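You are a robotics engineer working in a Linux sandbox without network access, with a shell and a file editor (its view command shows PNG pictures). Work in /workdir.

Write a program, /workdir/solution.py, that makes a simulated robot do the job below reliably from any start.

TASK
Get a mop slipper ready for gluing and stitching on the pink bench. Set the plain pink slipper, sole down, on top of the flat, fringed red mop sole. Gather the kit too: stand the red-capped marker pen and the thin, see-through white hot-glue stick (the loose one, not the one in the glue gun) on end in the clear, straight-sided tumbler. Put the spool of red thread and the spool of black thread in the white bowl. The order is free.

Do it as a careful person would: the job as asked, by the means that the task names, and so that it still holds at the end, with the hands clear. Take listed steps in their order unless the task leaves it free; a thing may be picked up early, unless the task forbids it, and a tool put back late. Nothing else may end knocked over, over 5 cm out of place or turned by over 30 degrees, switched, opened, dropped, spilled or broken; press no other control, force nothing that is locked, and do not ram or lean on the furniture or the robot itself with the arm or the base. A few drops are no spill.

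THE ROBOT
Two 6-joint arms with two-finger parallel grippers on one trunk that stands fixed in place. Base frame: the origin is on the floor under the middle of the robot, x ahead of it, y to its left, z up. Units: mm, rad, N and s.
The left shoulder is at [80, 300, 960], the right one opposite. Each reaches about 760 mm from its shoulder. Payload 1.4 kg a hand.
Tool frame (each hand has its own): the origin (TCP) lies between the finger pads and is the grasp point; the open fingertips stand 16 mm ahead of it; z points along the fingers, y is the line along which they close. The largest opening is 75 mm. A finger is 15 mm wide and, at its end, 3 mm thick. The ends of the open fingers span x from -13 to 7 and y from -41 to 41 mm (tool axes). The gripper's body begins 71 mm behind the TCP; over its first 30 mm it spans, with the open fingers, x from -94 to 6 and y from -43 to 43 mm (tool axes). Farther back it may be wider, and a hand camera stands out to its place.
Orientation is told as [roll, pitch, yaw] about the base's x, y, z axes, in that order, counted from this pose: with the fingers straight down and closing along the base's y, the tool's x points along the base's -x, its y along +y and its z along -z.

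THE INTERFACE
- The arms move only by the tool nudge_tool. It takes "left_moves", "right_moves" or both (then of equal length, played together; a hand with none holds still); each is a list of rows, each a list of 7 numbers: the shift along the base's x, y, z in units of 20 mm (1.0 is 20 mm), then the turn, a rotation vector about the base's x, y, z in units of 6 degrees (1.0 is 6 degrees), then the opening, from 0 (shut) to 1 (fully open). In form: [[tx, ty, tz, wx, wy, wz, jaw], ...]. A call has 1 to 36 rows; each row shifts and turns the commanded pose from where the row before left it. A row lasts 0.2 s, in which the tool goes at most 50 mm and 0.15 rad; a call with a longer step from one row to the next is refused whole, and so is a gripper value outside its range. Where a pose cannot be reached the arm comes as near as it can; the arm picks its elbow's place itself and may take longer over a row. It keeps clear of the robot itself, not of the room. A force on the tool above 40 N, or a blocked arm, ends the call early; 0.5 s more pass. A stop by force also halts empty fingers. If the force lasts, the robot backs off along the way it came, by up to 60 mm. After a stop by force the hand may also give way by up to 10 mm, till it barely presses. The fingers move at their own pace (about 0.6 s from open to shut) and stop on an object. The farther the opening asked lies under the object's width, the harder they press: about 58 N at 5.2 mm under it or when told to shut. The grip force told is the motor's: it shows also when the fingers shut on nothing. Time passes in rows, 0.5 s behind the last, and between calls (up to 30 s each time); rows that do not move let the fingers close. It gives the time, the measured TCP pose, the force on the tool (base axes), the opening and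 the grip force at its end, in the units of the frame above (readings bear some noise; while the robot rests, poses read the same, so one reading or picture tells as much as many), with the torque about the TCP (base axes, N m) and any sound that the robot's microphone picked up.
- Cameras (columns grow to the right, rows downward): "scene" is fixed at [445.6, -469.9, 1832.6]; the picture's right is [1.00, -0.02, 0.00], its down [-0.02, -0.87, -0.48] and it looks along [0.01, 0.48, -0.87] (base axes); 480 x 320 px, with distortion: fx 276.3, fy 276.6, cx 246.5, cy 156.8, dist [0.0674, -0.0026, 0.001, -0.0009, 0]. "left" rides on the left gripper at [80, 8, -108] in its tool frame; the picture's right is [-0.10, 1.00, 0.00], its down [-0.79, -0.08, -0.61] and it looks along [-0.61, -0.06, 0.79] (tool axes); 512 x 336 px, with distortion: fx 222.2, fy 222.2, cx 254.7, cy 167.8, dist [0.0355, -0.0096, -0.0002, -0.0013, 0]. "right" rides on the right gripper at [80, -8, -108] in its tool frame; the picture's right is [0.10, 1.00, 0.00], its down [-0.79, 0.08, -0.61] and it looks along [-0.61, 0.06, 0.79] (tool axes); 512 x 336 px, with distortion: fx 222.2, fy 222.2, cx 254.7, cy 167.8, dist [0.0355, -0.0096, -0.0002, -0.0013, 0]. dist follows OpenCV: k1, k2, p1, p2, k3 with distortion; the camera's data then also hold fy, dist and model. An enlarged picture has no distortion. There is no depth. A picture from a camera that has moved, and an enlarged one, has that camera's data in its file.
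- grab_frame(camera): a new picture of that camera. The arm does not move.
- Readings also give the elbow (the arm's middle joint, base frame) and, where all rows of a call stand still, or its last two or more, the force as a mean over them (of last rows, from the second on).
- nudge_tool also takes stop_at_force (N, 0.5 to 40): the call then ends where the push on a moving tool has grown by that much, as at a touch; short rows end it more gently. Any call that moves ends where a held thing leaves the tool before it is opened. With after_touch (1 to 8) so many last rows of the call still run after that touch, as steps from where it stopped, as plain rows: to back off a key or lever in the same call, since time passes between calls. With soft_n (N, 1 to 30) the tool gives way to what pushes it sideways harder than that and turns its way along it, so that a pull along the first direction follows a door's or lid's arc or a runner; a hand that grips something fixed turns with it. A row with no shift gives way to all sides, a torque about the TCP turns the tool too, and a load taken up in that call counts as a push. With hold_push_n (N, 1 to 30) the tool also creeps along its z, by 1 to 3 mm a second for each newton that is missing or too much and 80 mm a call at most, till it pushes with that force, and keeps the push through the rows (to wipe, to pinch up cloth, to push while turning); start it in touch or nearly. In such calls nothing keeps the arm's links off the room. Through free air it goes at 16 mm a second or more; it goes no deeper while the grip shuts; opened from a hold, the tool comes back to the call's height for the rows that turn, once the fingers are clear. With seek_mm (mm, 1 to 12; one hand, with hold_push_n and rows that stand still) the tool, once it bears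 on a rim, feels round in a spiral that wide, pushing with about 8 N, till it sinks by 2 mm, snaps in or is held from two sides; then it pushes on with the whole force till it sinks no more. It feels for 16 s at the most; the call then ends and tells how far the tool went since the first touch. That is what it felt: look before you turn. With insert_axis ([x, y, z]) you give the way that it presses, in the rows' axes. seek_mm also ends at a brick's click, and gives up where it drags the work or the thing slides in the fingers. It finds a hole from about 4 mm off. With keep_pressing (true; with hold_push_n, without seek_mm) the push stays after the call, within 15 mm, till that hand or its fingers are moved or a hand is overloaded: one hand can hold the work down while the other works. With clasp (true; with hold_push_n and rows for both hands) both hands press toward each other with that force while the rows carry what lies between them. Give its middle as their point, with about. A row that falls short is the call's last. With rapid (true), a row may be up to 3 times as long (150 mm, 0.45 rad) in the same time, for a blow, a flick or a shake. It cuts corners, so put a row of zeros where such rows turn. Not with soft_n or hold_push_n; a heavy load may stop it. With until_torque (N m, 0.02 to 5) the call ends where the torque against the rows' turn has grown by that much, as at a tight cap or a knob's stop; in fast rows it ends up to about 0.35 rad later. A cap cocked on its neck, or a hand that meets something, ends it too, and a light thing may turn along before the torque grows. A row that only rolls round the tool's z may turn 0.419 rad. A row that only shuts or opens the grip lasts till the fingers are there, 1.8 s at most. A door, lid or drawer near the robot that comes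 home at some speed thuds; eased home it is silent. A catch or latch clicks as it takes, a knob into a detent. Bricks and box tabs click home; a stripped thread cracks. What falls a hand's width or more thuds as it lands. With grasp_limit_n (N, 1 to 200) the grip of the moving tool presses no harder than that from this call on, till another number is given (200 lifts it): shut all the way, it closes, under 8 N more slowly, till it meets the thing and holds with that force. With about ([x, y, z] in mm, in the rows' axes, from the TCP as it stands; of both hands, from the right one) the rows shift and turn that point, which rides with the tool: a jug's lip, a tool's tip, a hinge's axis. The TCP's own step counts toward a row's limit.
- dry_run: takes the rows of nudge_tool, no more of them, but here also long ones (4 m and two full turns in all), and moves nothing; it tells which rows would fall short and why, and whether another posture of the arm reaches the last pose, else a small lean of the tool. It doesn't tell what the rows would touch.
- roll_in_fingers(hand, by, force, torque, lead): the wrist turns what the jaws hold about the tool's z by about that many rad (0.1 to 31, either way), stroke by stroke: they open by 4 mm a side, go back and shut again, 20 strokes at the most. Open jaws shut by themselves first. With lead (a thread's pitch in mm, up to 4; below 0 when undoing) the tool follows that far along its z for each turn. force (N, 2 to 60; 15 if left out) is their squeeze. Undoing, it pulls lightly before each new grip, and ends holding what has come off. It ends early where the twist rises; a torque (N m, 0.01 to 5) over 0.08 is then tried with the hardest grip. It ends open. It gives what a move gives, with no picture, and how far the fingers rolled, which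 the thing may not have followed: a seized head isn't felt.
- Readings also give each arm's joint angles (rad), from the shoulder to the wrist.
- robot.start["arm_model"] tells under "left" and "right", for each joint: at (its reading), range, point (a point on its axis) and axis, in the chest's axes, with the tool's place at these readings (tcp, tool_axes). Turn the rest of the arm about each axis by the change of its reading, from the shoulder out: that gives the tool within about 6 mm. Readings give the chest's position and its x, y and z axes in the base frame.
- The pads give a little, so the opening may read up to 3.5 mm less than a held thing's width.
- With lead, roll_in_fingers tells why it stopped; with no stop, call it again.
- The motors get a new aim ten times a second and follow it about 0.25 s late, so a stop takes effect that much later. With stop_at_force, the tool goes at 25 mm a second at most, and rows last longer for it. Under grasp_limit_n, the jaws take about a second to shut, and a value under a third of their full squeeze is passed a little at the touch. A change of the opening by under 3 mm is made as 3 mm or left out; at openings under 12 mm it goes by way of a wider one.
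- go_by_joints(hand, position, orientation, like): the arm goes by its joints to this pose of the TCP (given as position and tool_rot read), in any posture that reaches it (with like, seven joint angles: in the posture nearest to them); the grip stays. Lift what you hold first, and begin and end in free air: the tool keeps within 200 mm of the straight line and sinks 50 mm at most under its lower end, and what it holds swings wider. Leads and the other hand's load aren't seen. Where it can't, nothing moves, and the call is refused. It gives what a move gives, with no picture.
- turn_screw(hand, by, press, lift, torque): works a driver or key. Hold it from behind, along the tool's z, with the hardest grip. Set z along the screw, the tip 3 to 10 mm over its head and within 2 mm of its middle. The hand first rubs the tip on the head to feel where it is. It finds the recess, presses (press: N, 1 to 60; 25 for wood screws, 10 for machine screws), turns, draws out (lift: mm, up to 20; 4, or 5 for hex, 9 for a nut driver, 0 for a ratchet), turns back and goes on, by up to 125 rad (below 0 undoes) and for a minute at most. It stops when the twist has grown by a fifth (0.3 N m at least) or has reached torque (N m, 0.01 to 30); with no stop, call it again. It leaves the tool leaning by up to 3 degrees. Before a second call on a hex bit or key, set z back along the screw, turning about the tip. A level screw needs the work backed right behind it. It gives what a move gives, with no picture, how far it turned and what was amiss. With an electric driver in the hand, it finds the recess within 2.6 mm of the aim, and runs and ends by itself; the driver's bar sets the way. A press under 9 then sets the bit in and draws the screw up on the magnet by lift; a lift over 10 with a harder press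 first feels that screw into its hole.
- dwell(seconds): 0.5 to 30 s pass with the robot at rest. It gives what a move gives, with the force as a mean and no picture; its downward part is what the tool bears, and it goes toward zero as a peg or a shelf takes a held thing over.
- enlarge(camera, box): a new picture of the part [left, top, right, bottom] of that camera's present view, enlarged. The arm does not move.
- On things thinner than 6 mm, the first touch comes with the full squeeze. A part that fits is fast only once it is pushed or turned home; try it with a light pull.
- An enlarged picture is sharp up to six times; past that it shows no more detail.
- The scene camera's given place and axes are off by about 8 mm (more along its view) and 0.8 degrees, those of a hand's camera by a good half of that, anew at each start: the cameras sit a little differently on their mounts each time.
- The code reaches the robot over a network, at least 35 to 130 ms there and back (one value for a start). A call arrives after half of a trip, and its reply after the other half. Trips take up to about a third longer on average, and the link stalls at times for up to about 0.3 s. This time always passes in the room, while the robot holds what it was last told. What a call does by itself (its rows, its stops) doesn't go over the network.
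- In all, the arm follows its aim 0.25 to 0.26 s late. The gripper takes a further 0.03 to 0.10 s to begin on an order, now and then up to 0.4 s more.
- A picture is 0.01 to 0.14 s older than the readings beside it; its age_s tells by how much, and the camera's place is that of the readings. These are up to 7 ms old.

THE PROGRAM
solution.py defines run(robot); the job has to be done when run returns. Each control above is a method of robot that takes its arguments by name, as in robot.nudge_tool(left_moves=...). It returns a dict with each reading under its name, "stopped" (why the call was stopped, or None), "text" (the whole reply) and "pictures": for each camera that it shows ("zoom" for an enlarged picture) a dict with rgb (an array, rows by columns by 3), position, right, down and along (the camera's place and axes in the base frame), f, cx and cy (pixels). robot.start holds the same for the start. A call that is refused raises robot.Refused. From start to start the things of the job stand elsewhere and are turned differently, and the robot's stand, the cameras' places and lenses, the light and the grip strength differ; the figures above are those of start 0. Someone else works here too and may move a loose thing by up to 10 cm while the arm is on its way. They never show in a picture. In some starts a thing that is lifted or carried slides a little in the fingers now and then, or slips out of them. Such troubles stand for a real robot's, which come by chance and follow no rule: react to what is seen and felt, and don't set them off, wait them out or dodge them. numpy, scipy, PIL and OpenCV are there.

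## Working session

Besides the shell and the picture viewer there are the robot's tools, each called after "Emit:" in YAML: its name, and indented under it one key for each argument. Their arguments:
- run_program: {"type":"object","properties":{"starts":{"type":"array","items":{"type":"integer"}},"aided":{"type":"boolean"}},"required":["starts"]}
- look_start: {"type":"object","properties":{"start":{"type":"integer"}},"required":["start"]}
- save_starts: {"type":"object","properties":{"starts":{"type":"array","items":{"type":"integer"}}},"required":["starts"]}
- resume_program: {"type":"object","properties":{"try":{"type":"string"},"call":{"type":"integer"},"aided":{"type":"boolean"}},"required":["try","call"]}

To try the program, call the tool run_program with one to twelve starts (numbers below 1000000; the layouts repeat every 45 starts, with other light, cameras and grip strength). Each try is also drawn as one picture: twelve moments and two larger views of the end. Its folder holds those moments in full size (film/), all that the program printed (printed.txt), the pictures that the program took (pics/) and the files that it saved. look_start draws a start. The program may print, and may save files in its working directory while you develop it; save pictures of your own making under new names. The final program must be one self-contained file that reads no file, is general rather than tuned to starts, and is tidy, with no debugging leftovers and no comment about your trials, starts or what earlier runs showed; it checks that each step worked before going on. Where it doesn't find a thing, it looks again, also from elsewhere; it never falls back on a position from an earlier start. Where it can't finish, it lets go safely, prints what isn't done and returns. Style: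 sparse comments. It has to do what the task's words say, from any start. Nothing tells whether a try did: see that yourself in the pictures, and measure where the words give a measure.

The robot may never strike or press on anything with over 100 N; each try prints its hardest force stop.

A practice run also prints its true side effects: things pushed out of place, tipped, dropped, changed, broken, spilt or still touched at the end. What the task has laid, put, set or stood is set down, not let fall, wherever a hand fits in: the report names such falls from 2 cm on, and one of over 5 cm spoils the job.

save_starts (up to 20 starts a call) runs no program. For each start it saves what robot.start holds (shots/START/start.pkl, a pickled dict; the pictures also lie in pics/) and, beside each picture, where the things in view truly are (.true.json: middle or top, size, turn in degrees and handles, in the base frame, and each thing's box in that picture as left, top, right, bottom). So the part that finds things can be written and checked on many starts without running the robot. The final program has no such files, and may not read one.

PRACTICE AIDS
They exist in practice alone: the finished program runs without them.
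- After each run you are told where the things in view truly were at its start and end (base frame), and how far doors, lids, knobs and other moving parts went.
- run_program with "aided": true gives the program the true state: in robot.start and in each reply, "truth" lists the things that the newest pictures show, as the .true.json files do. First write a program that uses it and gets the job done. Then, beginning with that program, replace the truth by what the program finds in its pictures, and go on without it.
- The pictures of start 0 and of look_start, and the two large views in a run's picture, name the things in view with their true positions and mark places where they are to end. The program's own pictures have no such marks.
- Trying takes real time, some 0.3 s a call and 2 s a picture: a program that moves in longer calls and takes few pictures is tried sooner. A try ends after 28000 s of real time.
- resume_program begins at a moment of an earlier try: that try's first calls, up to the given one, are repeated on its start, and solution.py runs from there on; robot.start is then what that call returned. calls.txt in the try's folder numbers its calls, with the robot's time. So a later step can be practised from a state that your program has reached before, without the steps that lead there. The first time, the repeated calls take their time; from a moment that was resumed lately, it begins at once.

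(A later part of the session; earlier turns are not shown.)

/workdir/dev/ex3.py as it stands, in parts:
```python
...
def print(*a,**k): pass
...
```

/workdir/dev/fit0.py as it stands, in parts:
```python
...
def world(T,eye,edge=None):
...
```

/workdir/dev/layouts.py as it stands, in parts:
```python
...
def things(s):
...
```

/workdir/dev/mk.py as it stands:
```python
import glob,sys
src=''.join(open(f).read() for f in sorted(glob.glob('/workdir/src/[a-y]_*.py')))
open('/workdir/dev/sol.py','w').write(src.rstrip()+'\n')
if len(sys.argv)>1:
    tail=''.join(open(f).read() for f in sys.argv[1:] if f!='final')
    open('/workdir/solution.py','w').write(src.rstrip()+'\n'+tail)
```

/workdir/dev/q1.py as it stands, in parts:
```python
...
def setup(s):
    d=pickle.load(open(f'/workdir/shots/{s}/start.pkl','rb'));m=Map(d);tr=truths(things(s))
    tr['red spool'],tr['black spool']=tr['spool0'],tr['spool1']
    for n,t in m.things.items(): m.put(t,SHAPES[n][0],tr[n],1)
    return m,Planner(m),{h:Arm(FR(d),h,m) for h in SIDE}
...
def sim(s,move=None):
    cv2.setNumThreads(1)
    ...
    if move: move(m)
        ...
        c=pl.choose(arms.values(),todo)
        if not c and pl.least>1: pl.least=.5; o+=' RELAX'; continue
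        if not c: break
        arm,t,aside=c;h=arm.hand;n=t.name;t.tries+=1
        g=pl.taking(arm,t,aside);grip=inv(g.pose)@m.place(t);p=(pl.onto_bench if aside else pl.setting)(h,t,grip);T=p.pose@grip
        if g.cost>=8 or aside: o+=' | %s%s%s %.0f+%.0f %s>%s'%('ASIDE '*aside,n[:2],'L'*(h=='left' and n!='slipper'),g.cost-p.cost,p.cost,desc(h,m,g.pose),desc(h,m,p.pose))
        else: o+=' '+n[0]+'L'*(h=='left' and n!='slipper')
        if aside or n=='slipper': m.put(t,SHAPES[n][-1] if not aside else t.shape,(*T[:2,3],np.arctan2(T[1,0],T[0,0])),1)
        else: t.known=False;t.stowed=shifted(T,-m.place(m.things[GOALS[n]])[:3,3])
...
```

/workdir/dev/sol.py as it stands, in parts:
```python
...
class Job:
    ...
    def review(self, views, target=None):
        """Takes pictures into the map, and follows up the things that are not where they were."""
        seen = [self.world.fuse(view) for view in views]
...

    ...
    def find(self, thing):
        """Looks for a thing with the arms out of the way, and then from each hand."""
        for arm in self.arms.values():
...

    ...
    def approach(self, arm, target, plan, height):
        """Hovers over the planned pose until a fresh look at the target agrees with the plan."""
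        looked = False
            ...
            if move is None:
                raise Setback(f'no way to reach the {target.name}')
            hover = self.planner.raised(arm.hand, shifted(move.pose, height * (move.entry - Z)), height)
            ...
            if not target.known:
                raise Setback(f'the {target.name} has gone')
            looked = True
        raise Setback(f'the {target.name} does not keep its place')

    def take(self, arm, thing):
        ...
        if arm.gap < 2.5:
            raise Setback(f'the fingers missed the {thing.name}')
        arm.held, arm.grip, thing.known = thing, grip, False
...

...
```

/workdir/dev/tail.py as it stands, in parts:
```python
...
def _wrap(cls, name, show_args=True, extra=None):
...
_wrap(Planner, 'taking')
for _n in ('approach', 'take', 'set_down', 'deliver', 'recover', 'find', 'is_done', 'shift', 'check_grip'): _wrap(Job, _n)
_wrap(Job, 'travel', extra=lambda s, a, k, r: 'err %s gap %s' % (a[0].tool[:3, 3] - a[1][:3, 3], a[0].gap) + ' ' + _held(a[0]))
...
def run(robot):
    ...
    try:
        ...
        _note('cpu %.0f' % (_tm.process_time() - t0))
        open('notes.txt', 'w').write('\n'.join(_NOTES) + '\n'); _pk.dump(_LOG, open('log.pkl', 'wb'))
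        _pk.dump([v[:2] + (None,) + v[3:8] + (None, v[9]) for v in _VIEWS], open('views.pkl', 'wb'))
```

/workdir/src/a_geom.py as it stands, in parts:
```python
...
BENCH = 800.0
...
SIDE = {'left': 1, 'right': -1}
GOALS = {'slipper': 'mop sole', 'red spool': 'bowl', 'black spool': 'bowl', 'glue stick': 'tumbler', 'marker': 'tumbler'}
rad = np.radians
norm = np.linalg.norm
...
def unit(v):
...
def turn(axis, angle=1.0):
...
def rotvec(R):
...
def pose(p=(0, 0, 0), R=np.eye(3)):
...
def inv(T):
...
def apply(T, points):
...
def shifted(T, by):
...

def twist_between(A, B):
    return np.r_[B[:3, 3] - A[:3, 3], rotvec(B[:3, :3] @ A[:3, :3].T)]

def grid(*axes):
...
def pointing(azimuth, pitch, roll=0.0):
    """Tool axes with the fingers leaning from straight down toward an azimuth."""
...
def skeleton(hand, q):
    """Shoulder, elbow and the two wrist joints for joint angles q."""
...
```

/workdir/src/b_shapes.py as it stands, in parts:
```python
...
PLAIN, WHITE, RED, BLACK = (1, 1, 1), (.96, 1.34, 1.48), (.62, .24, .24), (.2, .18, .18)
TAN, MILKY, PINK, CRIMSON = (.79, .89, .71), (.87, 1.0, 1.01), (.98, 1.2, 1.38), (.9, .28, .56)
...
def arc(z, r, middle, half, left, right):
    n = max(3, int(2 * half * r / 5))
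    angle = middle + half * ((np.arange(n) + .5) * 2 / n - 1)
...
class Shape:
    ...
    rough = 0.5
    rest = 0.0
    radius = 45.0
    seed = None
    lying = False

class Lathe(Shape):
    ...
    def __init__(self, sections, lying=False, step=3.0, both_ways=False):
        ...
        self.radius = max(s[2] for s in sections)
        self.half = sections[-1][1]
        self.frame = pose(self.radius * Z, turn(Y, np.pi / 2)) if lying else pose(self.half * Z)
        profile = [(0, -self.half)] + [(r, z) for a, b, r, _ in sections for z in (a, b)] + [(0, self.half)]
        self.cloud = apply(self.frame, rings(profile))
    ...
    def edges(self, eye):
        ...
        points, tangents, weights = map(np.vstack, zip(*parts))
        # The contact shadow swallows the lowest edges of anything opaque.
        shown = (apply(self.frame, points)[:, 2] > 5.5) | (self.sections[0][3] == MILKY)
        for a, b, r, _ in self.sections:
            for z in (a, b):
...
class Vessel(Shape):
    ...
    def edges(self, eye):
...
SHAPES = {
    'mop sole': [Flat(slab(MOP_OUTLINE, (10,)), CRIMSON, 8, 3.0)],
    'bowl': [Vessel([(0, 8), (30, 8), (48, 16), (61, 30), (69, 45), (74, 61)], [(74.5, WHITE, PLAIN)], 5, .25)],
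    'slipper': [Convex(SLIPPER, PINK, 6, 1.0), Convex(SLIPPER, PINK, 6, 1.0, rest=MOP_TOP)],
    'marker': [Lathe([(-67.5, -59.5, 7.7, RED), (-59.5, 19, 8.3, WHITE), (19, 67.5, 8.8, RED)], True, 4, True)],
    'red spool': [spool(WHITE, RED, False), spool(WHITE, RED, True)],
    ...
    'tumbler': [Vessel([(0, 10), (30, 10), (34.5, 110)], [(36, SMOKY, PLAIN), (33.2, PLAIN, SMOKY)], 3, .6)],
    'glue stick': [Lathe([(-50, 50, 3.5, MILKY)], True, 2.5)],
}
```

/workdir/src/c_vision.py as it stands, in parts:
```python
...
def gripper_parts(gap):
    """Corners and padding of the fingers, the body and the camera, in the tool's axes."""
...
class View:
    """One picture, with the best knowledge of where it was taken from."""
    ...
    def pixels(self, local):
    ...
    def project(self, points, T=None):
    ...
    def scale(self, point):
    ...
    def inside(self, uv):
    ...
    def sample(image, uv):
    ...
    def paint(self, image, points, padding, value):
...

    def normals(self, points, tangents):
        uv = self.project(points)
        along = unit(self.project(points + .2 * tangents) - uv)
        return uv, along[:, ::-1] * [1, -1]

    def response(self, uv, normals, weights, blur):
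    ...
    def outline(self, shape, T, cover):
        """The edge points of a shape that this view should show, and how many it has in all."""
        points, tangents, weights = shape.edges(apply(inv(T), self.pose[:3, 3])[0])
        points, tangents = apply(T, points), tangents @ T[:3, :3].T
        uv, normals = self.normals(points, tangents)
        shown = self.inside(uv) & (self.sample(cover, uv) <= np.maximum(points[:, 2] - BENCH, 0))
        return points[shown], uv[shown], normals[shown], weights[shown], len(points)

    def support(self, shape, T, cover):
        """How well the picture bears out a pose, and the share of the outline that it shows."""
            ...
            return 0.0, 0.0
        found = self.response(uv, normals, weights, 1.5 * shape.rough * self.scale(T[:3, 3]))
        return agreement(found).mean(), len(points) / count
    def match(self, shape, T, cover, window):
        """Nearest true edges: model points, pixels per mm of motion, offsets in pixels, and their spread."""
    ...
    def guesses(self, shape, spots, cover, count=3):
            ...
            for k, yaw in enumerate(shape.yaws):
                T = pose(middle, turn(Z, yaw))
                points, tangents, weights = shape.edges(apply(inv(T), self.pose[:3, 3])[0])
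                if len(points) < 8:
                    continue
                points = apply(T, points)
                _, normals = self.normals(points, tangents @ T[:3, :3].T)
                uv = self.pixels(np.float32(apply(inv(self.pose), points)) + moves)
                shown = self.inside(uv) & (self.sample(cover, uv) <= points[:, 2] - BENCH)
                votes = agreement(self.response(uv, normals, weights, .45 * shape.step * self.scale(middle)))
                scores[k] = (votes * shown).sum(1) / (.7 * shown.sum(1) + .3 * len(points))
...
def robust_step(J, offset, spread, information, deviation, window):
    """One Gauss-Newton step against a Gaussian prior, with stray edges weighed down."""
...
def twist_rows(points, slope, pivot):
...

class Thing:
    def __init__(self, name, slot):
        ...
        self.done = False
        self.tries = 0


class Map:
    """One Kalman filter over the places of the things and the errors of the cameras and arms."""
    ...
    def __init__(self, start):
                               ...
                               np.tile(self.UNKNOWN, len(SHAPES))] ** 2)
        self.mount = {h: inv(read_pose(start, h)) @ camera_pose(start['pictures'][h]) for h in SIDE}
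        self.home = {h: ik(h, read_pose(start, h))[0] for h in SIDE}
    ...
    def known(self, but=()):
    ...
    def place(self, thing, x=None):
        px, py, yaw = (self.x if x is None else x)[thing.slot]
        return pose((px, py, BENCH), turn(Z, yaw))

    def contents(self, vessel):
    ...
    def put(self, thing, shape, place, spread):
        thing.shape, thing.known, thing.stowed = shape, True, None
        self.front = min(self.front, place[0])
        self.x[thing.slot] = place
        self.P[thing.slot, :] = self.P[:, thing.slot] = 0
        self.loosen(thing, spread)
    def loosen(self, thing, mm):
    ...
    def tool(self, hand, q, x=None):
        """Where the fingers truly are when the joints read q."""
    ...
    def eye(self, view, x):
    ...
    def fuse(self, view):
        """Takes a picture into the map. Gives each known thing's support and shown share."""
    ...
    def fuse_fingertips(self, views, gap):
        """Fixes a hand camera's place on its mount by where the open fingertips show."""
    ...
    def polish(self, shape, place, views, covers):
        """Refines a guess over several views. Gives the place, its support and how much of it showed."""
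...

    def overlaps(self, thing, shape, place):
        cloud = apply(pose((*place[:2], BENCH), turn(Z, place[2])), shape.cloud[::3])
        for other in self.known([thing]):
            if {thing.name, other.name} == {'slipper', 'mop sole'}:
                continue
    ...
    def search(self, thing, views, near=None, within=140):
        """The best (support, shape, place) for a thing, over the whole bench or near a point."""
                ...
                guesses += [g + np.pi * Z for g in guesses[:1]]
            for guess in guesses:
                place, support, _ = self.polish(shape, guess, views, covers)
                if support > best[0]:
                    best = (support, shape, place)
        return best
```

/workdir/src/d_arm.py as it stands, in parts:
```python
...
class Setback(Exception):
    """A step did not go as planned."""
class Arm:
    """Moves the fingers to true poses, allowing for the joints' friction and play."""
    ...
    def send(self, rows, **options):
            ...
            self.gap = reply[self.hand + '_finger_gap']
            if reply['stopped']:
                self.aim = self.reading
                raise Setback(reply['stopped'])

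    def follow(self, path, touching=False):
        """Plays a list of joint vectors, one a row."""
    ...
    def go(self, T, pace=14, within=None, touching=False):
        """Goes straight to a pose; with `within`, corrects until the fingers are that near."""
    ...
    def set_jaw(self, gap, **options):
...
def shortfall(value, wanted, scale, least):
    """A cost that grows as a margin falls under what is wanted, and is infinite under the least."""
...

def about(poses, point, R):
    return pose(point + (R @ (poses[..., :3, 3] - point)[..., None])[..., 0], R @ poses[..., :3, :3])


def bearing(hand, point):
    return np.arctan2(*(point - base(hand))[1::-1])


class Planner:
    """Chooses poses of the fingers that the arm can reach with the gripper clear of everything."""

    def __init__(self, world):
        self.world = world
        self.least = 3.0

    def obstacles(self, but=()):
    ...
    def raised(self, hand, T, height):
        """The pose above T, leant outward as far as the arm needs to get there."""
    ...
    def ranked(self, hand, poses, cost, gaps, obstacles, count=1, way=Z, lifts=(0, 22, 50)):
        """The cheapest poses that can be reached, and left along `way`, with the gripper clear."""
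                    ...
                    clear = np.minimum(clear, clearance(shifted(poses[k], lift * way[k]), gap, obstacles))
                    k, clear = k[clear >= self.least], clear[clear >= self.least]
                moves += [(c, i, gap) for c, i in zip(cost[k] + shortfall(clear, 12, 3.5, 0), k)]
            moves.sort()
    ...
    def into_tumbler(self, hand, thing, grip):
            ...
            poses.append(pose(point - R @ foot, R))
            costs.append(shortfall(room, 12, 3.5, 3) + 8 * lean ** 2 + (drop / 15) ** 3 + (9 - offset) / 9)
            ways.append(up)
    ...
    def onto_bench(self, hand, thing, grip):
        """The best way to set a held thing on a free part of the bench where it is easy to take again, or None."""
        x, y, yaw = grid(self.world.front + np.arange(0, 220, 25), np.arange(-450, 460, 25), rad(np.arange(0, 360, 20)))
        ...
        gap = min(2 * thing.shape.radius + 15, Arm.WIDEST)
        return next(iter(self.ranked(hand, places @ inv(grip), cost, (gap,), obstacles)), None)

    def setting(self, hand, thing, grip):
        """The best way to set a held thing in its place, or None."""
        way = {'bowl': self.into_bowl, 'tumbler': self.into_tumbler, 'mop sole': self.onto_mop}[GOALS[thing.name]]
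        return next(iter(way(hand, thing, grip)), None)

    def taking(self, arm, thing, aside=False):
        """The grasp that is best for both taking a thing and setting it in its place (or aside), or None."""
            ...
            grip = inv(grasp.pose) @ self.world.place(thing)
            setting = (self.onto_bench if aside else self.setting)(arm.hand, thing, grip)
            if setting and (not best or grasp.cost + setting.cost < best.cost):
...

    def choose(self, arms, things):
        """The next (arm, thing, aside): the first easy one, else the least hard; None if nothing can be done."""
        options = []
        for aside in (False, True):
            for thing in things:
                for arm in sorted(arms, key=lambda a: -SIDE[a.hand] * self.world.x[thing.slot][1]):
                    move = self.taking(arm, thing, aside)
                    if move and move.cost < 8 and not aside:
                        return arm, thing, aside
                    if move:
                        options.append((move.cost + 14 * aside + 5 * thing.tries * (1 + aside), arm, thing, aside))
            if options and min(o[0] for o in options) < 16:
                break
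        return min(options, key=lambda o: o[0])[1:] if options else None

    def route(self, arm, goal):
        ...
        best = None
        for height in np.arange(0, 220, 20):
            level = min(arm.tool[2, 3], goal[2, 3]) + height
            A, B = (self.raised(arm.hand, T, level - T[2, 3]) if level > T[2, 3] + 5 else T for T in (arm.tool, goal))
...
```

View /workdir/dev/a.png

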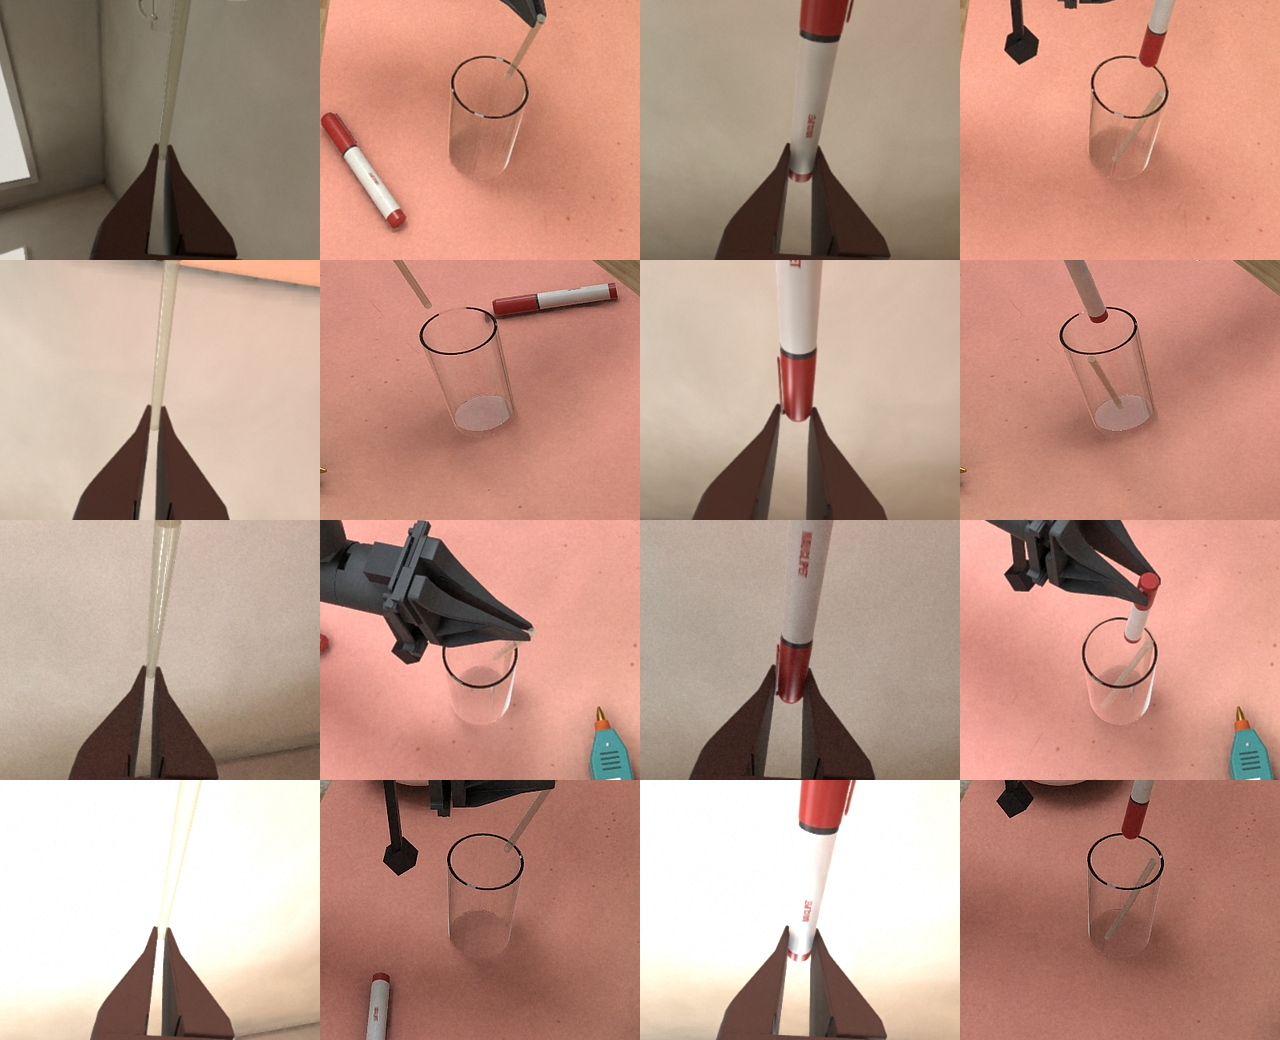

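```bash
cd /workdir; cp -r src src_bak1; python3 - <<'E'
import re
def sub(f,a,b,n=1):
    s=open(f).read(); assert s.count(a)>=1,(f,a); open(f,'w').write(s.replace(a,b) if n==0 else s.replace(a,b,n))
A,B,C,D='src/a_geom.py','src/b_shapes.py','src/c_vision.py','src/d_arm.py'
# geometry
sub(A,'''def twist_between(A, B):''','''def about(poses, point, R):
    return pose(point + (R @ (poses[..., :3, 3] - point)[..., None])[..., 0], R @ poses[..., :3, :3])


def aligned(a, b):
    """The shortest turns that take the unit vector a to the unit vectors b."""
    axis = np.cross(a, b)
    return turn(unit(axis + 1e-9 * X), np.arctan2(norm(axis, axis=-1), b @ a))


def on_bench(x, y, yaw):
    return pose((x, y, BENCH), turn(Z, yaw))


def twist_between(A, B):''')
s=open(D).read()
s=re.sub(r'def aligned\(a, b\):.*?def bearing','def bearing',s,flags=re.S); open(D,'w').write(s)
# shapes
sub(B,'''    rest = 0.0
    radius = 45.0
''','''    rest = 0.0
    shadow = 0.0        # the contact shadow swallows edges lower than this
    radius = 45.0
''')
sub(B,'''        self.half = sections[-1][1]
''','''        self.half = sections[-1][1]
        self.shadow = -1 if sections[0][3] == MILKY else 5.5
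''')
sub(B,'''        # The contact shadow swallows the lowest edges of anything opaque.
        shown = (apply(self.frame, points)[:, 2] > 5.5) | (self.sections[0][3] == MILKY)
''','''        shown = np.ones(len(points), bool)
''')
sub(B,"n = max(3, int(2 * half * r / 5))","n = max(5, int(2 * half * r / 5))")
# vision
sub(C,'''    def normals(self, points, tangents):
        uv = self.project(points)
        along = unit(self.project(points + .2 * tangents) - uv)
        return uv, along[:, ::-1] * [1, -1]
''','''    def edges(self, shape, T):
        """The edge points of a shape: their places, pixels, normals in the picture and colour steps."""
        points, tangents, weights = shape.edges(apply(inv(T), self.pose[:3, 3])[0])
        points = apply(T, points)
        uv = self.project(points)
        along = unit(self.project(points + .2 * tangents @ T[:3, :3].T) - uv)
        lit = points[:, 2] > BENCH + shape.shadow
        return points[lit], uv[lit], along[lit, ::-1] * [1, -1], weights[lit]

    def shows(self, points, uv, cover):
        return self.inside(uv) & (self.sample(cover, uv) <= np.clip(points[:, 2] - BENCH, 0, 250))
''')
sub(C,'''        points, tangents, weights = shape.edges(apply(inv(T), self.pose[:3, 3])[0])
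        points, tangents = apply(T, points), tangents @ T[:3, :3].T
        uv, normals = self.normals(points, tangents)
        shown = self.inside(uv) & (self.sample(cover, uv) <= np.maximum(points[:, 2] - BENCH, 0))
''','''        points, uv, normals, weights = self.edges(shape, T)
        shown = self.shows(points, uv, cover)
''')
sub(C,'''    def support(self, shape, T, cover):''','''    def support(self, shape, T, cover, blur=0):''')
sub(C,"weights, 1.5 * shape.rough * self.scale(T[:3, 3]))","weights, max(blur, 1.5 * shape.rough) * self.scale(T[:3, 3]))")
sub(C,'''                T = pose(middle, turn(Z, yaw))
                points, tangents, weights = shape.edges(apply(inv(T), self.pose[:3, 3])[0])
                if len(points) < 8:
                    continue
                points = apply(T, points)
                _, normals = self.normals(points, tangents @ T[:3, :3].T)
                uv = self.pixels(np.float32(apply(inv(self.pose), points)) + moves)
                shown = self.inside(uv) & (self.sample(cover, uv) <= points[:, 2] - BENCH)
''','''                points, _, normals, weights = self.edges(shape, pose(middle, turn(Z, yaw)))
                if len(points) < 8:
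                    continue
                uv = self.pixels(np.float32(apply(inv(self.pose), points)) + moves)
                shown = self.shows(points, uv, cover)
''')
sub(C,'''class Thing:''','''def polish(shape, T, freedom, views, covers, pivot=None):
    """Refines a pose within some twists (columns, one spread each). Gives its support and the pose."""
    pivot = T[:3, 3] if pivot is None else pivot
    deviation, now = np.zeros(freedom.shape[1]), T
    for window in (1.5 * shape.step, shape.step, 2, 1.5):
        matches = [v.match(shape, now, c, max(2, window * v.scale(pivot))) for v, c in zip(views, covers)]
        points, slope, offset, spread = map(np.concatenate, zip(*matches))
        J = twist_rows(points, slope, pivot) @ freedom
        deviation += robust_step(J, offset, spread, np.eye(len(deviation)), deviation, window)[0]
        twist = freedom @ deviation
        now = shifted(about(T, pivot, turn(twist[3:])), twist[:3])
    support, share = np.array([v.support(shape, now, c) for v, c in zip(views, covers)]).T
    return support @ share / (share.sum() + .12), now


class Thing:''')
sub(C,'''        px, py, yaw = (self.x if x is None else x)[thing.slot]
        return pose((px, py, BENCH), turn(Z, yaw))
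''','''        return on_bench(*(self.x if x is None else x)[thing.slot])
''')
sub(C,'''        self.front = min(self.front, place[0])
        self.x[thing.slot] = place
''','''        self.front = min(self.front, place[0, 3])
        self.x[thing.slot] = *place[:2, 3], np.arctan2(place[1, 0], place[0, 0])
''')
s=open(C).read()
s=re.sub(r'    def polish\(self, shape, place.*?    def overlaps','    def overlaps',s,flags=re.S); open(C,'w').write(s)
sub(C,"cloud = apply(pose((*place[:2], BENCH), turn(Z, place[2])), shape.cloud[::3])","cloud = apply(on_bench(*place), shape.cloud[::3])")
sub(C,'''            for guess in guesses:
                place, support, _ = self.polish(shape, guess, views, covers)
                if support > best[0]:
                    best = (support, shape, place)
        return best
''','''            freedom = np.eye(6)[:, [0, 1, 5]] * self.UNKNOWN * [1, 1, len(shape.yaws) > 1]
            for guess in guesses:
                support, place = polish(shape, on_bench(*guess), freedom, views, covers)
                if support > best[0]:
                    best = (support, shape, place)
        return best

    def in_hand(self, thing, tool, grip, view):
        """The support and grip of a held pen, which may have pivoted or slid between the pads."""
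        pivot = apply(tool, 8 * Z)[0]
        freedom = np.c_[np.eye(6)[:, :3] * 3, np.r_[0, 0, 0, tool[:3, 1] * rad(4)], np.r_[0, 0, 0, tool[:3, 2] * rad(1)]]
        cover = view.robot * (view.robot == 255)
        fits = []
        for angle in rad(np.arange(-80, 81, 4)):
            T = about(tool @ grip, pivot, turn(tool[:3, 1], angle))
            support, T = polish(thing.shape, T, freedom, [view], [cover], pivot)
            fits.append((support - .15 * abs(angle), inv(tool) @ T))
        return max(fits, key=lambda fit: fit[0])

    def in_tumbler(self, thing, views):
        """The support and pose of a pen that stands in the tumbler."""
        shape, centre = thing.shape, self.place(self.things['tumbler'])[:3, 3]
        spots = np.vstack([r * turn(Z, np.arange(n) * 2 * np.pi / n) @ X for r, n in ((0, 1), (.5, 7), (1, 16))])
        poses = []
        for foot, top in product(spots * (30 - shape.radius) + 9 * Z, spots * (33 - shape.radius) + 100 * Z):
            up = unit(top - foot)
            for way in (1, -1)[:1 + (len(shape.sections) > 1)]:
                poses.append(pose(centre + foot + shape.half * up, aligned(X, way * up)) @ pose(-shape.radius * Z))
        covers = [view.robot for view in views]
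        poses.sort(key=lambda T: -np.prod(views[0].support(shape, T, covers[0], 2)))
        freedom = np.diag([4, 4, 2, .07, .07, .07])
        return max((polish(shape, T, freedom, views, covers) for T in poses[:6]), key=lambda fit: fit[0])

    def in_bowl(self, thing, views):
        """The support and pose of a spool in the bowl, by the patch of its thread's colour."""
        spots = grid(np.arange(-56, 57, 1.5), np.arange(-56, 57, 1.5), (25,)).T
        spots = spots[norm(spots[:, :2], axis=1) < 56] + self.place(self.things['bowl'])[:3, 3]
        palette = np.array([thing.shape.sections[1][3], RED, BLACK, WHITE, TAN, PLAIN, np.multiply(WHITE, .5)])
        found = []
        for view in views:
            uv = view.project(spots)
            tint = view.sample(view.rgb / view.plain, uv)
            like = norm(np.sqrt(tint[:, None]) - np.sqrt(palette), axis=2).argmin(1) == 0
            found.append(spots[like & view.shows(spots, uv, view.robot)])
        found = max(found, key=len)
        return min(len(found) / 100, 1), pose(np.median(found, 0) - 17 * Z if len(found) else spots[0])

    def in_place(self, thing, views):
        """Whether the pictures show a thing where it belongs."""
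        goal = self.things[GOALS[thing.name]]
        if goal.name == 'mop sole':
            T = inv(self.place(goal)) @ self.place(thing)
            return goal.known and thing.known and norm(T[:2, 3]) < 25 and abs(T[1, 0]) < .2
        if thing.known or not goal.known:
            return False
        support, T = (self.in_bowl if goal.name == 'bowl' else self.in_tumbler)(thing, views)
        if support > .55:
            thing.stowed = shifted(T, -self.place(goal)[:3, 3])
        return support > .55
''')
# arm
sub(D,'''            if reply['stopped']:
                self.aim = self.reading
                raise Setback(reply['stopped'])
''','''            lost = self.held and (self.gap < 2.5 or 'left the tool' in str(reply['stopped']))
            if lost:
                self.held = None
            if reply['stopped']:
                self.aim = self.reading
            if reply['stopped'] or lost:
                raise Setback(reply['stopped'] or 'the fingers are empty')
''')
sub(D,'''        self.least = 3.0
''','')
sub(D,'''                    k, clear = k[clear >= self.least], clear[clear >= self.least]
                moves += [(c, i, gap) for c, i in zip(cost[k] + shortfall(clear, 12, 3.5, 0), k)]''','''                    k, clear = k[clear > .5], clear[clear > .5]
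                tight = shortfall(clear, 12, 3.5, 0) + shortfall(clear, 4, 1, 0)
                moves += [(c, i, gap) for c, i in zip(cost[k] + tight, k)]''')
s=open(D).read()
s=re.sub(r'    def choose\(self.*?    def route','''    def choose(self, arms, things):
        """The next (arm, thing, aside): the first easy one, else the least hard; None if nothing can be done."""
        options = []
        for aside, thing in product((False, True), things):
            # The marker comes last, as it stands out of the tumbler.
            bias = 14 * aside + 4 * thing.tries * (1 + aside) + 18 * (thing.name == 'marker' and len(things) > 1)
            for arm in sorted(arms, key=lambda a: -SIDE[a.hand] * self.world.x[thing.slot][1]):
                if options and min(o[0] for o in options) < max(bias, 8):
                    break
                move = self.taking(arm, thing, aside)
                if move:
                    options.append((move.cost + bias, arm, thing, aside))
        return min(options, key=lambda o: o[0])[1:] if options else None

    def route''',s,flags=re.S); open(D,'w').write(s)
sub(D,"level = min(arm.tool[2, 3], goal[2, 3]) + height","level = max(arm.tool[2, 3], goal[2, 3]) + height")
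sub(D,"for height in np.arange(0, 220, 20):","for height in np.arange(0, 180, 20):")
sub(D,'''    def setting(self, hand, thing, grip):
        """The best way to set a held thing in its place, or None."""
        way = {'bowl': self.into_bowl, 'tumbler': self.into_tumbler, 'mop sole': self.onto_mop}[GOALS[thing.name]]
        return next(iter(way(hand, thing, grip)), None)
''','''    def setting(self, hand, thing, grip, aside):
        """The best way to set a held thing in its place (or aside), or None."""
        way = {'bowl': self.into_bowl, 'tumbler': self.into_tumbler, 'mop sole': self.onto_mop}[GOALS[thing.name]]
        return next(iter((self.onto_bench if aside else way)(hand, thing, grip)), None)
''')
sub(D,'''"""The best way to set a held thing on a free part of the bench where it is easy to take again, or None."""''','''"""Sets a held thing on a free part of the bench where it is easy to take again."""''')
sub(D,"return next(iter(self.ranked(hand, places @ inv(grip), cost, (gap,), obstacles)), None)","return self.ranked(hand, places @ inv(grip), cost, (gap,), obstacles)")
sub(D,"setting = (self.onto_bench if aside else self.setting)(arm.hand, thing, grip)","setting = self.setting(arm.hand, thing, grip, aside)")
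sub(D,"def taking(self, arm, thing, aside=False):","def taking(self, arm, thing, aside):")
E
cat > src/e_job.py <<'E'
# ---------------------------------------------------------------- the job

class Job:
    # Vantage points of the right hand (x, y, z, pitch, roll); the left hand's are mirrored.
    VANTAGES = [(400, -250, 995, 14, 0), (480, -170, 990, 27, 30), (490, -360, 990, 27, -35)]
    FURTHER = [(480, -60, 990, 30, -20), (560, -250, 1000, 40, 60), (480, -450, 990, 30, 10), (330, -250, 990, 5, 0)]
    ENTRY = {'bowl': 66, 'tumbler': 115, 'mop sole': 45}

    def __init__(self, robot):
        self.robot = robot
        self.world = Map(robot.start)
        self.planner = Planner(self.world)
        self.arms = {hand: Arm(robot, hand, self.world) for hand in SIDE}
        self.items = [self.world.things[name] for name in GOALS]
        self.plain = {}

    def goal(self, thing):
        return self.world.things[GOALS[thing.name]]

    # ---- looking

    def view(self, camera, reply):
        view = View(next(iter(reply['pictures'].values())), camera)
        if camera in SIDE:
            view.joints = self.arms[camera].q
        view.pose = self.world.eye(view, self.world.x)
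        for arm in self.arms.values():
            if arm.held and camera in (arm.hand, 'scene'):
                view.paint(view.robot, apply(arm.tool @ arm.grip, arm.held.shape.cloud), 5, 254)
            if camera == arm.hand:
                for points, _ in gripper_parts(arm.gap)[:3]:
                    view.paint(view.robot, apply(arm.tool, points), 3, 255)
            elif camera == 'scene':
                for points, padding in gripper_parts(arm.gap):
                    view.paint(view.robot, apply(arm.tool, points), padding + 4, 255)
                joints = skeleton(arm.hand, arm.q)
                for link in (joints[:2], joints[1:]):
                    view.paint(view.robot, link, 55, 255)
        if camera not in self.plain:
            uv = view.project(grid(np.arange(520, 850, 15), np.arange(-450, 500, 15), (BENCH,)).T)
            uv = uv[view.inside(uv)]
            self.plain[camera] = np.median(view.sample(view.rgb, uv[view.sample(view.robot, uv) == 0]), 0)
        view.plain = self.plain[camera]
        return view

    def snap(self, camera):
        return self.view(camera, self.robot.grab_frame(camera=camera))

    def zoom(self, point, width, height=35):
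        """The scene camera's enlarged view round a point over the bench."""
        wide = View(self.robot.start['pictures']['scene'], 'scene')
        wide.pose = self.world.eye(wide, self.world.x)
        point = np.r_[point[:2], BENCH + height]
        half = max(40, width / 2 * wide.scale(point)) * np.array([1, 2 / 3])
        middle = np.clip(wide.project(point[None])[0], half, wide.size - half)
        return self.view('scene', self.robot.enlarge(camera='scene', box=np.r_[middle - half, middle + half].tolist()))

    def close_up(self, thing):
        return self.zoom(self.world.x[thing.slot], 640 if isinstance(thing.shape, Convex) else 480,
                         110 if thing.name == 'tumbler' else 35)

    def overview(self):
        return [self.zoom(np.array(p), 640) for p in product((540, 740), (-380, -120, 140, 410))]

    def locate(self, thing, views, near=None, within=140):
        support, shape, place = self.world.search(thing, views, near, within)
        if support > .55:
            self.world.put(thing, shape, place, 8)
        return support > .55

    def review(self, views, *targets):
        """Takes pictures into the map, and follows up the things that are not where they were."""
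        seen = [self.world.fuse(view) for view in views]
        for thing in self.world.known():
            support, share = np.array([s.get(thing, (0, 0)) for s in seen]).T
            support, share = support @ share / max(share.sum(), 1e-6), share.sum()
            if share < .35 or support > (.93 if thing in targets else .5):
                continue
            here = self.world.x[thing.slot].copy()
            better, shape, place = self.world.search(thing, views, here, 140 if support < .7 else 25)
            if better > max(.55, support + .03):
                self.world.put(thing, shape, place, 6)
                for view in views:
                    self.world.fuse(view)
            elif support < .3 and share > .6:
                thing.known = False

    def look_around(self):
        views = self.overview()
        self.review(views)
        for thing in self.world.things.values():
            if not thing.known and not thing.done and all(thing is not arm.held for arm in self.arms.values()):
                self.locate(thing, views)

    def vantage(self, arm, x, y, z, pitch, roll):
        point = np.array([x, -y * SIDE[arm.hand], z], float)
        T = pose(point, pointing(bearing(arm.hand, point), rad(pitch), -rad(roll) * SIDE[arm.hand]))
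        self.travel(arm, T)
        return self.snap(arm.hand)

    def survey(self):
        for arm in self.arms.values():
            arm.go(shifted(arm.tool, [-60, 0, 80]), 30)
            self.park(arm)
        self.snap('scene')
        views = self.overview()
        for thing in self.world.things.values():
            self.locate(thing, views)
        for view in views:
            self.world.fuse(view)
        for arm in self.arms.values():
            views = [self.vantage(arm, *v) for v in self.VANTAGES]
            self.world.fuse_fingertips(views, arm.gap)
            self.review(views)
            for thing in self.world.things.values():
                if not thing.known:
                    self.locate(thing, views)
            self.park(arm)

    def find(self, thing):
        """Looks for a thing with the arms out of the way, and then from each hand."""
        self.look_around()
        for arm in sorted(self.arms.values(), key=lambda a: -SIDE[a.hand] * self.world.x[thing.slot][1]):
            for vantage in self.VANTAGES + self.FURTHER:
                if thing.known or thing.done:
                    break
                views = [self.vantage(arm, *vantage)]
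                self.review(views)
                if not thing.known and not self.locate(thing, views) and thing in self.items:
                    thing.done = self.world.in_place(thing, views)
            self.park(arm)

    def check(self, thing, views=()):
        """Sees whether a thing is where it belongs, or else where it is."""
        views = [self.close_up(self.goal(thing)), *views]
        self.review(views, thing, self.goal(thing))
        thing.done = self.world.in_place(thing, views)

    # ---- handling

    def travel(self, arm, T):
        arm.follow(self.planner.route(arm, T))

    def park(self, arm):
        T = pose((235, 300 * SIDE[arm.hand], 975), pointing(0, 0))
        if norm(arm.tool[:3, 3] - T[:3, 3]) > 40:
            self.travel(arm, T)

    def rise(self, arm, height, pace=12):
        arm.go(self.planner.raised(arm.hand, arm.tool, height), pace)

    def look(self, arm, target):
        """Brings the target's place and a held pen's grip up to date."""
        views = [self.close_up(target)]
        if target.name != 'tumbler':
            views.insert(0, self.snap(arm.hand))
        self.review(views, target)
        if not target.known:
            raise Setback(f'the {target.name} has gone')
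        if target.name == 'tumbler' and arm.tool[2, 3] > BENCH + 190:
            support, grip = self.world.in_hand(arm.held, arm.tool, arm.grip, views[0])
            if support > .5:
                arm.grip = grip

    def last_look(self, arm, target, move):
        """The planned pose, corrected by a look from close by."""
        before = self.world.place(target)
        self.look(arm, target)
        after = self.world.place(target)
        if norm(after[:3, 3] - before[:3, 3]) > 10 or (after[:3, 0] @ before[:3, 0] < .98):
            raise Setback(f'the {target.name} has moved')
        return after @ inv(before) @ move.pose

    def approach(self, arm, target, plan, height):
        """Hovers over the planned pose until a fresh look at the target agrees with the plan."""
        for attempt in range(5):
            move = plan()
            if move is None:
                raise Setback(f'no way to reach the {target.name}')
            hover = self.planner.raised(arm.hand, shifted(move.pose, height * (move.entry - Z)), height)
            twist = twist_between(arm.tool, hover)
            if not arm.held and arm.jaw != move.gap:
                arm.set_jaw(move.gap)
            if attempt and norm(twist[:3]) < 30 and norm(twist[3:]) < .25:
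                arm.go(hover, within=2)
                return move
            self.travel(arm, hover)
            self.look(arm, target)
        raise Setback(f'the {target.name} does not keep its place')

    def take(self, arm, thing, aside):
        move = self.approach(arm, thing, lambda: self.planner.taking(arm, thing, aside), 70)
        above = thing.shape.cloud[:, 2].max() + BENCH + 6 - apply(move.pose, 16 * Z)[0, 2]
        arm.go(self.planner.raised(arm.hand, move.pose, above), within=2)
        T = self.last_look(arm, thing, move)
        arm.go(self.planner.raised(arm.hand, T, above), within=1.2)
        if thing.name == 'glue stick':
            arm.go(shifted(T, -4 * Z), 6, touching=True)
        else:
            arm.go(T, 7, within=2, touching=True)
        grip = inv(T) @ self.world.place(thing)
        self.world.loosen(thing, 8)
        arm.set_jaw(0, grasp_limit_n=30)
        if abs(arm.gap - 2 * thing.shape.radius + 1) > 4.5 if isinstance(thing.shape, Lathe) else arm.gap < 15:
            raise Setback(f'the fingers missed the {thing.name}')
        arm.held, arm.grip = thing, shifted(grip, (inv(arm.tool) @ T)[:3, 3] * [1, 0, 1])
        thing.known = False
        self.rise(arm, 45, 10)

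    def set_down(self, arm, thing, aside):
        def plan():
            return self.planner.setting(arm.hand, thing, arm.grip, aside)

        goal = self.goal(thing)
        if aside:
            move = plan()
            if move is None:
                raise Setback(f'no room for the {thing.name}')
            self.travel(arm, self.planner.raised(arm.hand, move.pose, 45))
        elif goal.known:
            move = self.approach(arm, goal, plan, self.ENTRY[goal.name])
        else:
            raise Setback(f'the {goal.name} is not to be seen')
        arm.go(shifted(move.pose, 12 * move.entry), 12, within=1.5)
        arm.go(move.pose if aside else self.last_look(arm, goal, move), 5, touching=True)
        self.let_go(arm, move.gap, None if aside else goal)

    def let_go(self, arm, gap, goal=None):
        thing, place, arm.held = arm.held, arm.tool @ arm.grip, None
        if goal is None:
            self.world.put(thing, thing.shape if thing.shape.lying else SHAPES[thing.name][0], place, 8)
        elif goal.name == 'mop sole':
            self.world.put(thing, SHAPES[thing.name][1], place, 8)
        else:
            thing.stowed = shifted(place, -self.world.place(goal)[:3, 3])
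        arm.set_jaw(gap)
        self.rise(arm, 65)

    def deliver(self, arm, thing, aside):
        self.take(arm, thing, aside)
        lifted = arm.tool
        for attempt in range(4):
            try:
                return self.set_down(arm, thing, aside or attempt == 3)
            except Setback:
                if not arm.held:
                    raise
                self.rise(arm, max(20, lifted[2, 3] + 160 * (GOALS[thing.name] == 'tumbler') + 30 - arm.tool[2, 3]))
                self.travel(arm, lifted)
                self.look_around()
        arm.go(shifted(lifted, -45 * Z), 7, touching=True)
        self.let_go(arm, arm.gap + 14)

    def withdraw(self, arm):
        """Lets go where the hand is, if it is down among the things, and parks."""
        for _ in range(3):
            try:
                if arm.held:
                    low = apply(arm.tool @ arm.grip, arm.held.shape.cloud)[:, 2].min()
                    arm.go(shifted(arm.tool, (BENCH - low) * Z), 7, touching=True)
                    self.let_go(arm, arm.gap + 14)
                if arm.jaw == 0:
                    arm.set_jaw(arm.gap + 14)
                if arm.tool[2, 3] < BENCH + 80:
                    self.rise(arm, 50)
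                return self.park(arm)
            except Setback:
                continue

    def step(self):
        """Sees to one thing. False when there is nothing more to be done."""
        pending = [t for t in self.items if not t.done and t.tries < 7]
        for thing in pending:
            for needed in (self.goal(thing), thing):
                if not needed.known and not needed.done and needed.searches < 3:
                    needed.searches += 1
                    self.find(needed)
        choice = self.planner.choose(self.arms.values(), [t for t in pending if t.known and self.goal(t).known])
        if choice is None:
            return False
        arm, thing, aside = choice
        thing.tries += 1
        try:
            self.deliver(arm, thing, aside)
        except Setback:
            pass
        self.withdraw(arm)
        self.check(thing)
        if not thing.done:
            self.look_around()
        return True

    def work(self):
        self.survey()
        for _ in range(40):
            try:
                if not self.step():
                    break
            except (Setback, self.robot.Refused):
                for arm in self.arms.values():
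                    self.withdraw(arm)


def run(robot):
    job = Job(robot)
    job.work()
    for thing in job.items:
        if not thing.done:
            print(f'Not done: the {thing.name} is not in its place ({GOALS[thing.name]}).')
E
python3 - <<'E'
def sub(f,a,b):
    s=open(f).read(); assert a in s,(f,a); open(f,'w').write(s.replace(a,b))
sub('/workdir/src/c_vision.py',"        self.tries = 0\n","        self.tries = self.searches = 0\n")
f='/workdir/dev/q1.py'
sub(f,"m.put(t,SHAPES[n][0],tr[n],1)","m.put(t,SHAPES[n][0],on_bench(*tr[n]),1)")
sub(f,"        if not c and pl.least>1: pl.least=.5; o+=' RELAX'; continue\n","")
sub(f,"(pl.onto_bench if aside else pl.setting)(h,t,grip)","pl.setting(h,t,grip,aside)")
sub(f,"(*T[:2,3],np.arctan2(T[1,0],T[0,0])),1)","T,1)")
f='/workdir/dev/tail.py'
sub(f,"('approach', 'take', 'set_down', 'deliver', 'recover', 'find', 'is_done', 'shift', 'check_grip'): _wrap(Job, _n)","('approach', 'take', 'set_down', 'deliver', 'withdraw', 'find', 'look', 'last_look', 'let_go', 'look_around'): _wrap(Job, _n)\nfor _n in ('in_place', 'in_bowl', 'in_tumbler'): _wrap(Map, _n)\n_wrap(Planner, 'choose', False)\n_HAND = []\n_wrap(Map, 'in_hand', False, extra=lambda w, a, k, r: (_HAND.append((len(_LOG), a[0].name, a[1], a[2], r, a[3].pose, a[3].robot)), 'turn %s shift %s' % (np.degrees(rotvec(r[1][:3, :3] @ a[2][:3, :3].T)), r[1][:3, 3] - a[2][:3, 3]))[1])")
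sub(f,"_pk.dump(_LOG, open('log.pkl', 'wb'))","_pk.dump(_LOG, open('log.pkl', 'wb')); _pk.dump(_HAND, open('hand.pkl', 'wb'))")
E
python3 dev/mk.py dev/tail.py; cd dev; cat rp.py | head -60; time python3 q1.py
```

```text
"""replays the pictures of a run through the current map; things are seeded from the run's own map"""
from u import *
TN={'slipper':'right-foot plain slipper','bowl':'white bowl','marker':'marker pen','red spool':'thread spool','black spool':'thread spool'}
def true_of(T,name,near):
    c=[t for t in T if t['name']==TN.get(name,name)]
    return min(c,key=lambda t:norm(np.array(t['centre'][:2])-near[:2])) if c else None
class R:
    def __init__(s,L): s.start=L[0][2]
def replay(run,upto=28,cb=None):
    L=load(run); V=pickle.load(open(f'/workdir/runs/{run}/views.pkl','rb'))
    job=Job(R(L)); W=job.world; pend={'left':[],'right':[],'scene':[]}
    for n,(k,x) in V[0][9].items(): W.put(W.things[n],SHAPES[n][k],x,8)
    for i,(n,k,r) in enumerate(L[1:upto],1):
        if n=='nudge_tool':
            a=job.arms['left' if 'left_moves' in k else 'right']
            a.reading=ik(a.hand,read_pose(r,a.hand))[0]; a.q=np.clip(a.q,a.reading-a.PLAY,a.reading+a.PLAY); a.gap=r[a.hand+'_finger_gap']
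        elif r.get('pictures'):
            v=job.view(k['camera'],r); c=k['camera']
            if n=='grab_frame' and c=='scene': continue
            if i<28:
                pend[c].append(v)
                if c=='scene': W.fuse(v)
                elif len(pend[c])==3:
                    W.fuse_fingertips(pend[c],75.1)
                    for w in pend[c]: W.fuse(w)
            elif cb: cb(job,i,v,r)
    return job,L
if __name__=='__main__':
    E=[]
    for run in sys.argv[1:]:
        job,L=replay(run); W=job.world; T=L[0][2]['truth']
        e={t.name:W.x[t.slot][:2]-true_of(T,t.name,W.x[t.slot])['centre'][:2] for t in W.known()}
        np.set_printoptions(precision=1)
        print(run[4:],' '.join('%s%s'%(n[:2],v) for n,v in e.items()).replace('  ',' '),'|',*[np.degrees(W.x[W.SLOTS[h]][:6]) for h in SIDE])
        E.append(np.r_[[np.degrees(W.x[W.SLOTS[h]][:6]) for h in SIDE]])
    np.set_printoptions(precision=2); E=np.vstack(E); print(E.mean(0),E.std(0))
 0 s r b g m 5s
 1 s r b g m 4s
 2 s r b g m 5s
 3 s r b m | ASIDE gl 14+1 p32r87>p32r1 | gl 0+14 p23r0>p101r-18 6s
 4 s b | ASIDE gl 0+2 p3r12>p3r-11 | gl 0+9 p23r-9>p94r0 m | re 18+2 p59r6>p49r0 10s
 5 s b | re 9+3 p59r-2>p33r0 | ASIDE gl 0+1 p3r22>p4r-6 | gl 1+8 p20r-5>p96r2 m 11s
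 6 s r b | gl 1+11 p27r0>p98r2 m 3s
 7 s r b g m 5s
 8 s r b g m 4s
 9 s bL g | re 6+6 p59r-15>p54r0 m 7s
10 s r b g m 3s
11 s r bL g m 8s
12 s b g | re 8+4 p63r-29>p38r19 m 8s
13 s r b g m 6s
14 s r b g m 5s
15 s r b g m 4s
16 s b g m FAIL ['red spool'] 7s
17 s r b g m 5s
18 s b g m FAIL ['red spool'] 5s
19 s r b g m 4s
20 s r b | gl 2+7 p36r31>p47r-101 m 5s
21 s r b g m 6s
22 s r b g m 4s
23 s r b | gl 0+8 p31r25>p52r109 m 5s
24 s r b | gl 2+7 p8r-30>p84r0 m 5s
25 s r b | gl 1+8 p44r12>p49r-110 m 4s
26 s r b g m 4s
27 s r b | gl 0+9 p24r-2>p94r1 m 3s
28 s r b g m 5s
29 s r b m | gl 2+8 p8r87>p88r2 6s
30 s r b g m 7s
31 s r b g m 4s
32 s r b g m 5s
33 s r b g m 6s
34 s b g | re 7+3 p59r-15>p44r0 m 5s
35 s r b g m 4s
36 s r b g m 3s
37 s r b g m 4s
38 s r g | bl 8+2 p51r39>p38r0 m 6s
39 s b g m | reL 36+3 p72r-57>p33r-38 8s
40 s r b | gl 2+8 p20r-8>p96r4 m 4s
41 s b g | re 11+3 p59r-19>p38r0 m 8s
42 s r b g m 5s
43 s r b g m 4s
44 s r b g m 6s
real	2m2.867s
user	3m55.421s
sys	0m3.532s
```

```bash
cd /workdir; sed -i 's|(drop / 15) \*\* 3|(drop / 20) ** 3|' src/d_arm.py; python3 dev/mk.py dev/tail.py
```

```text
(no output)
```

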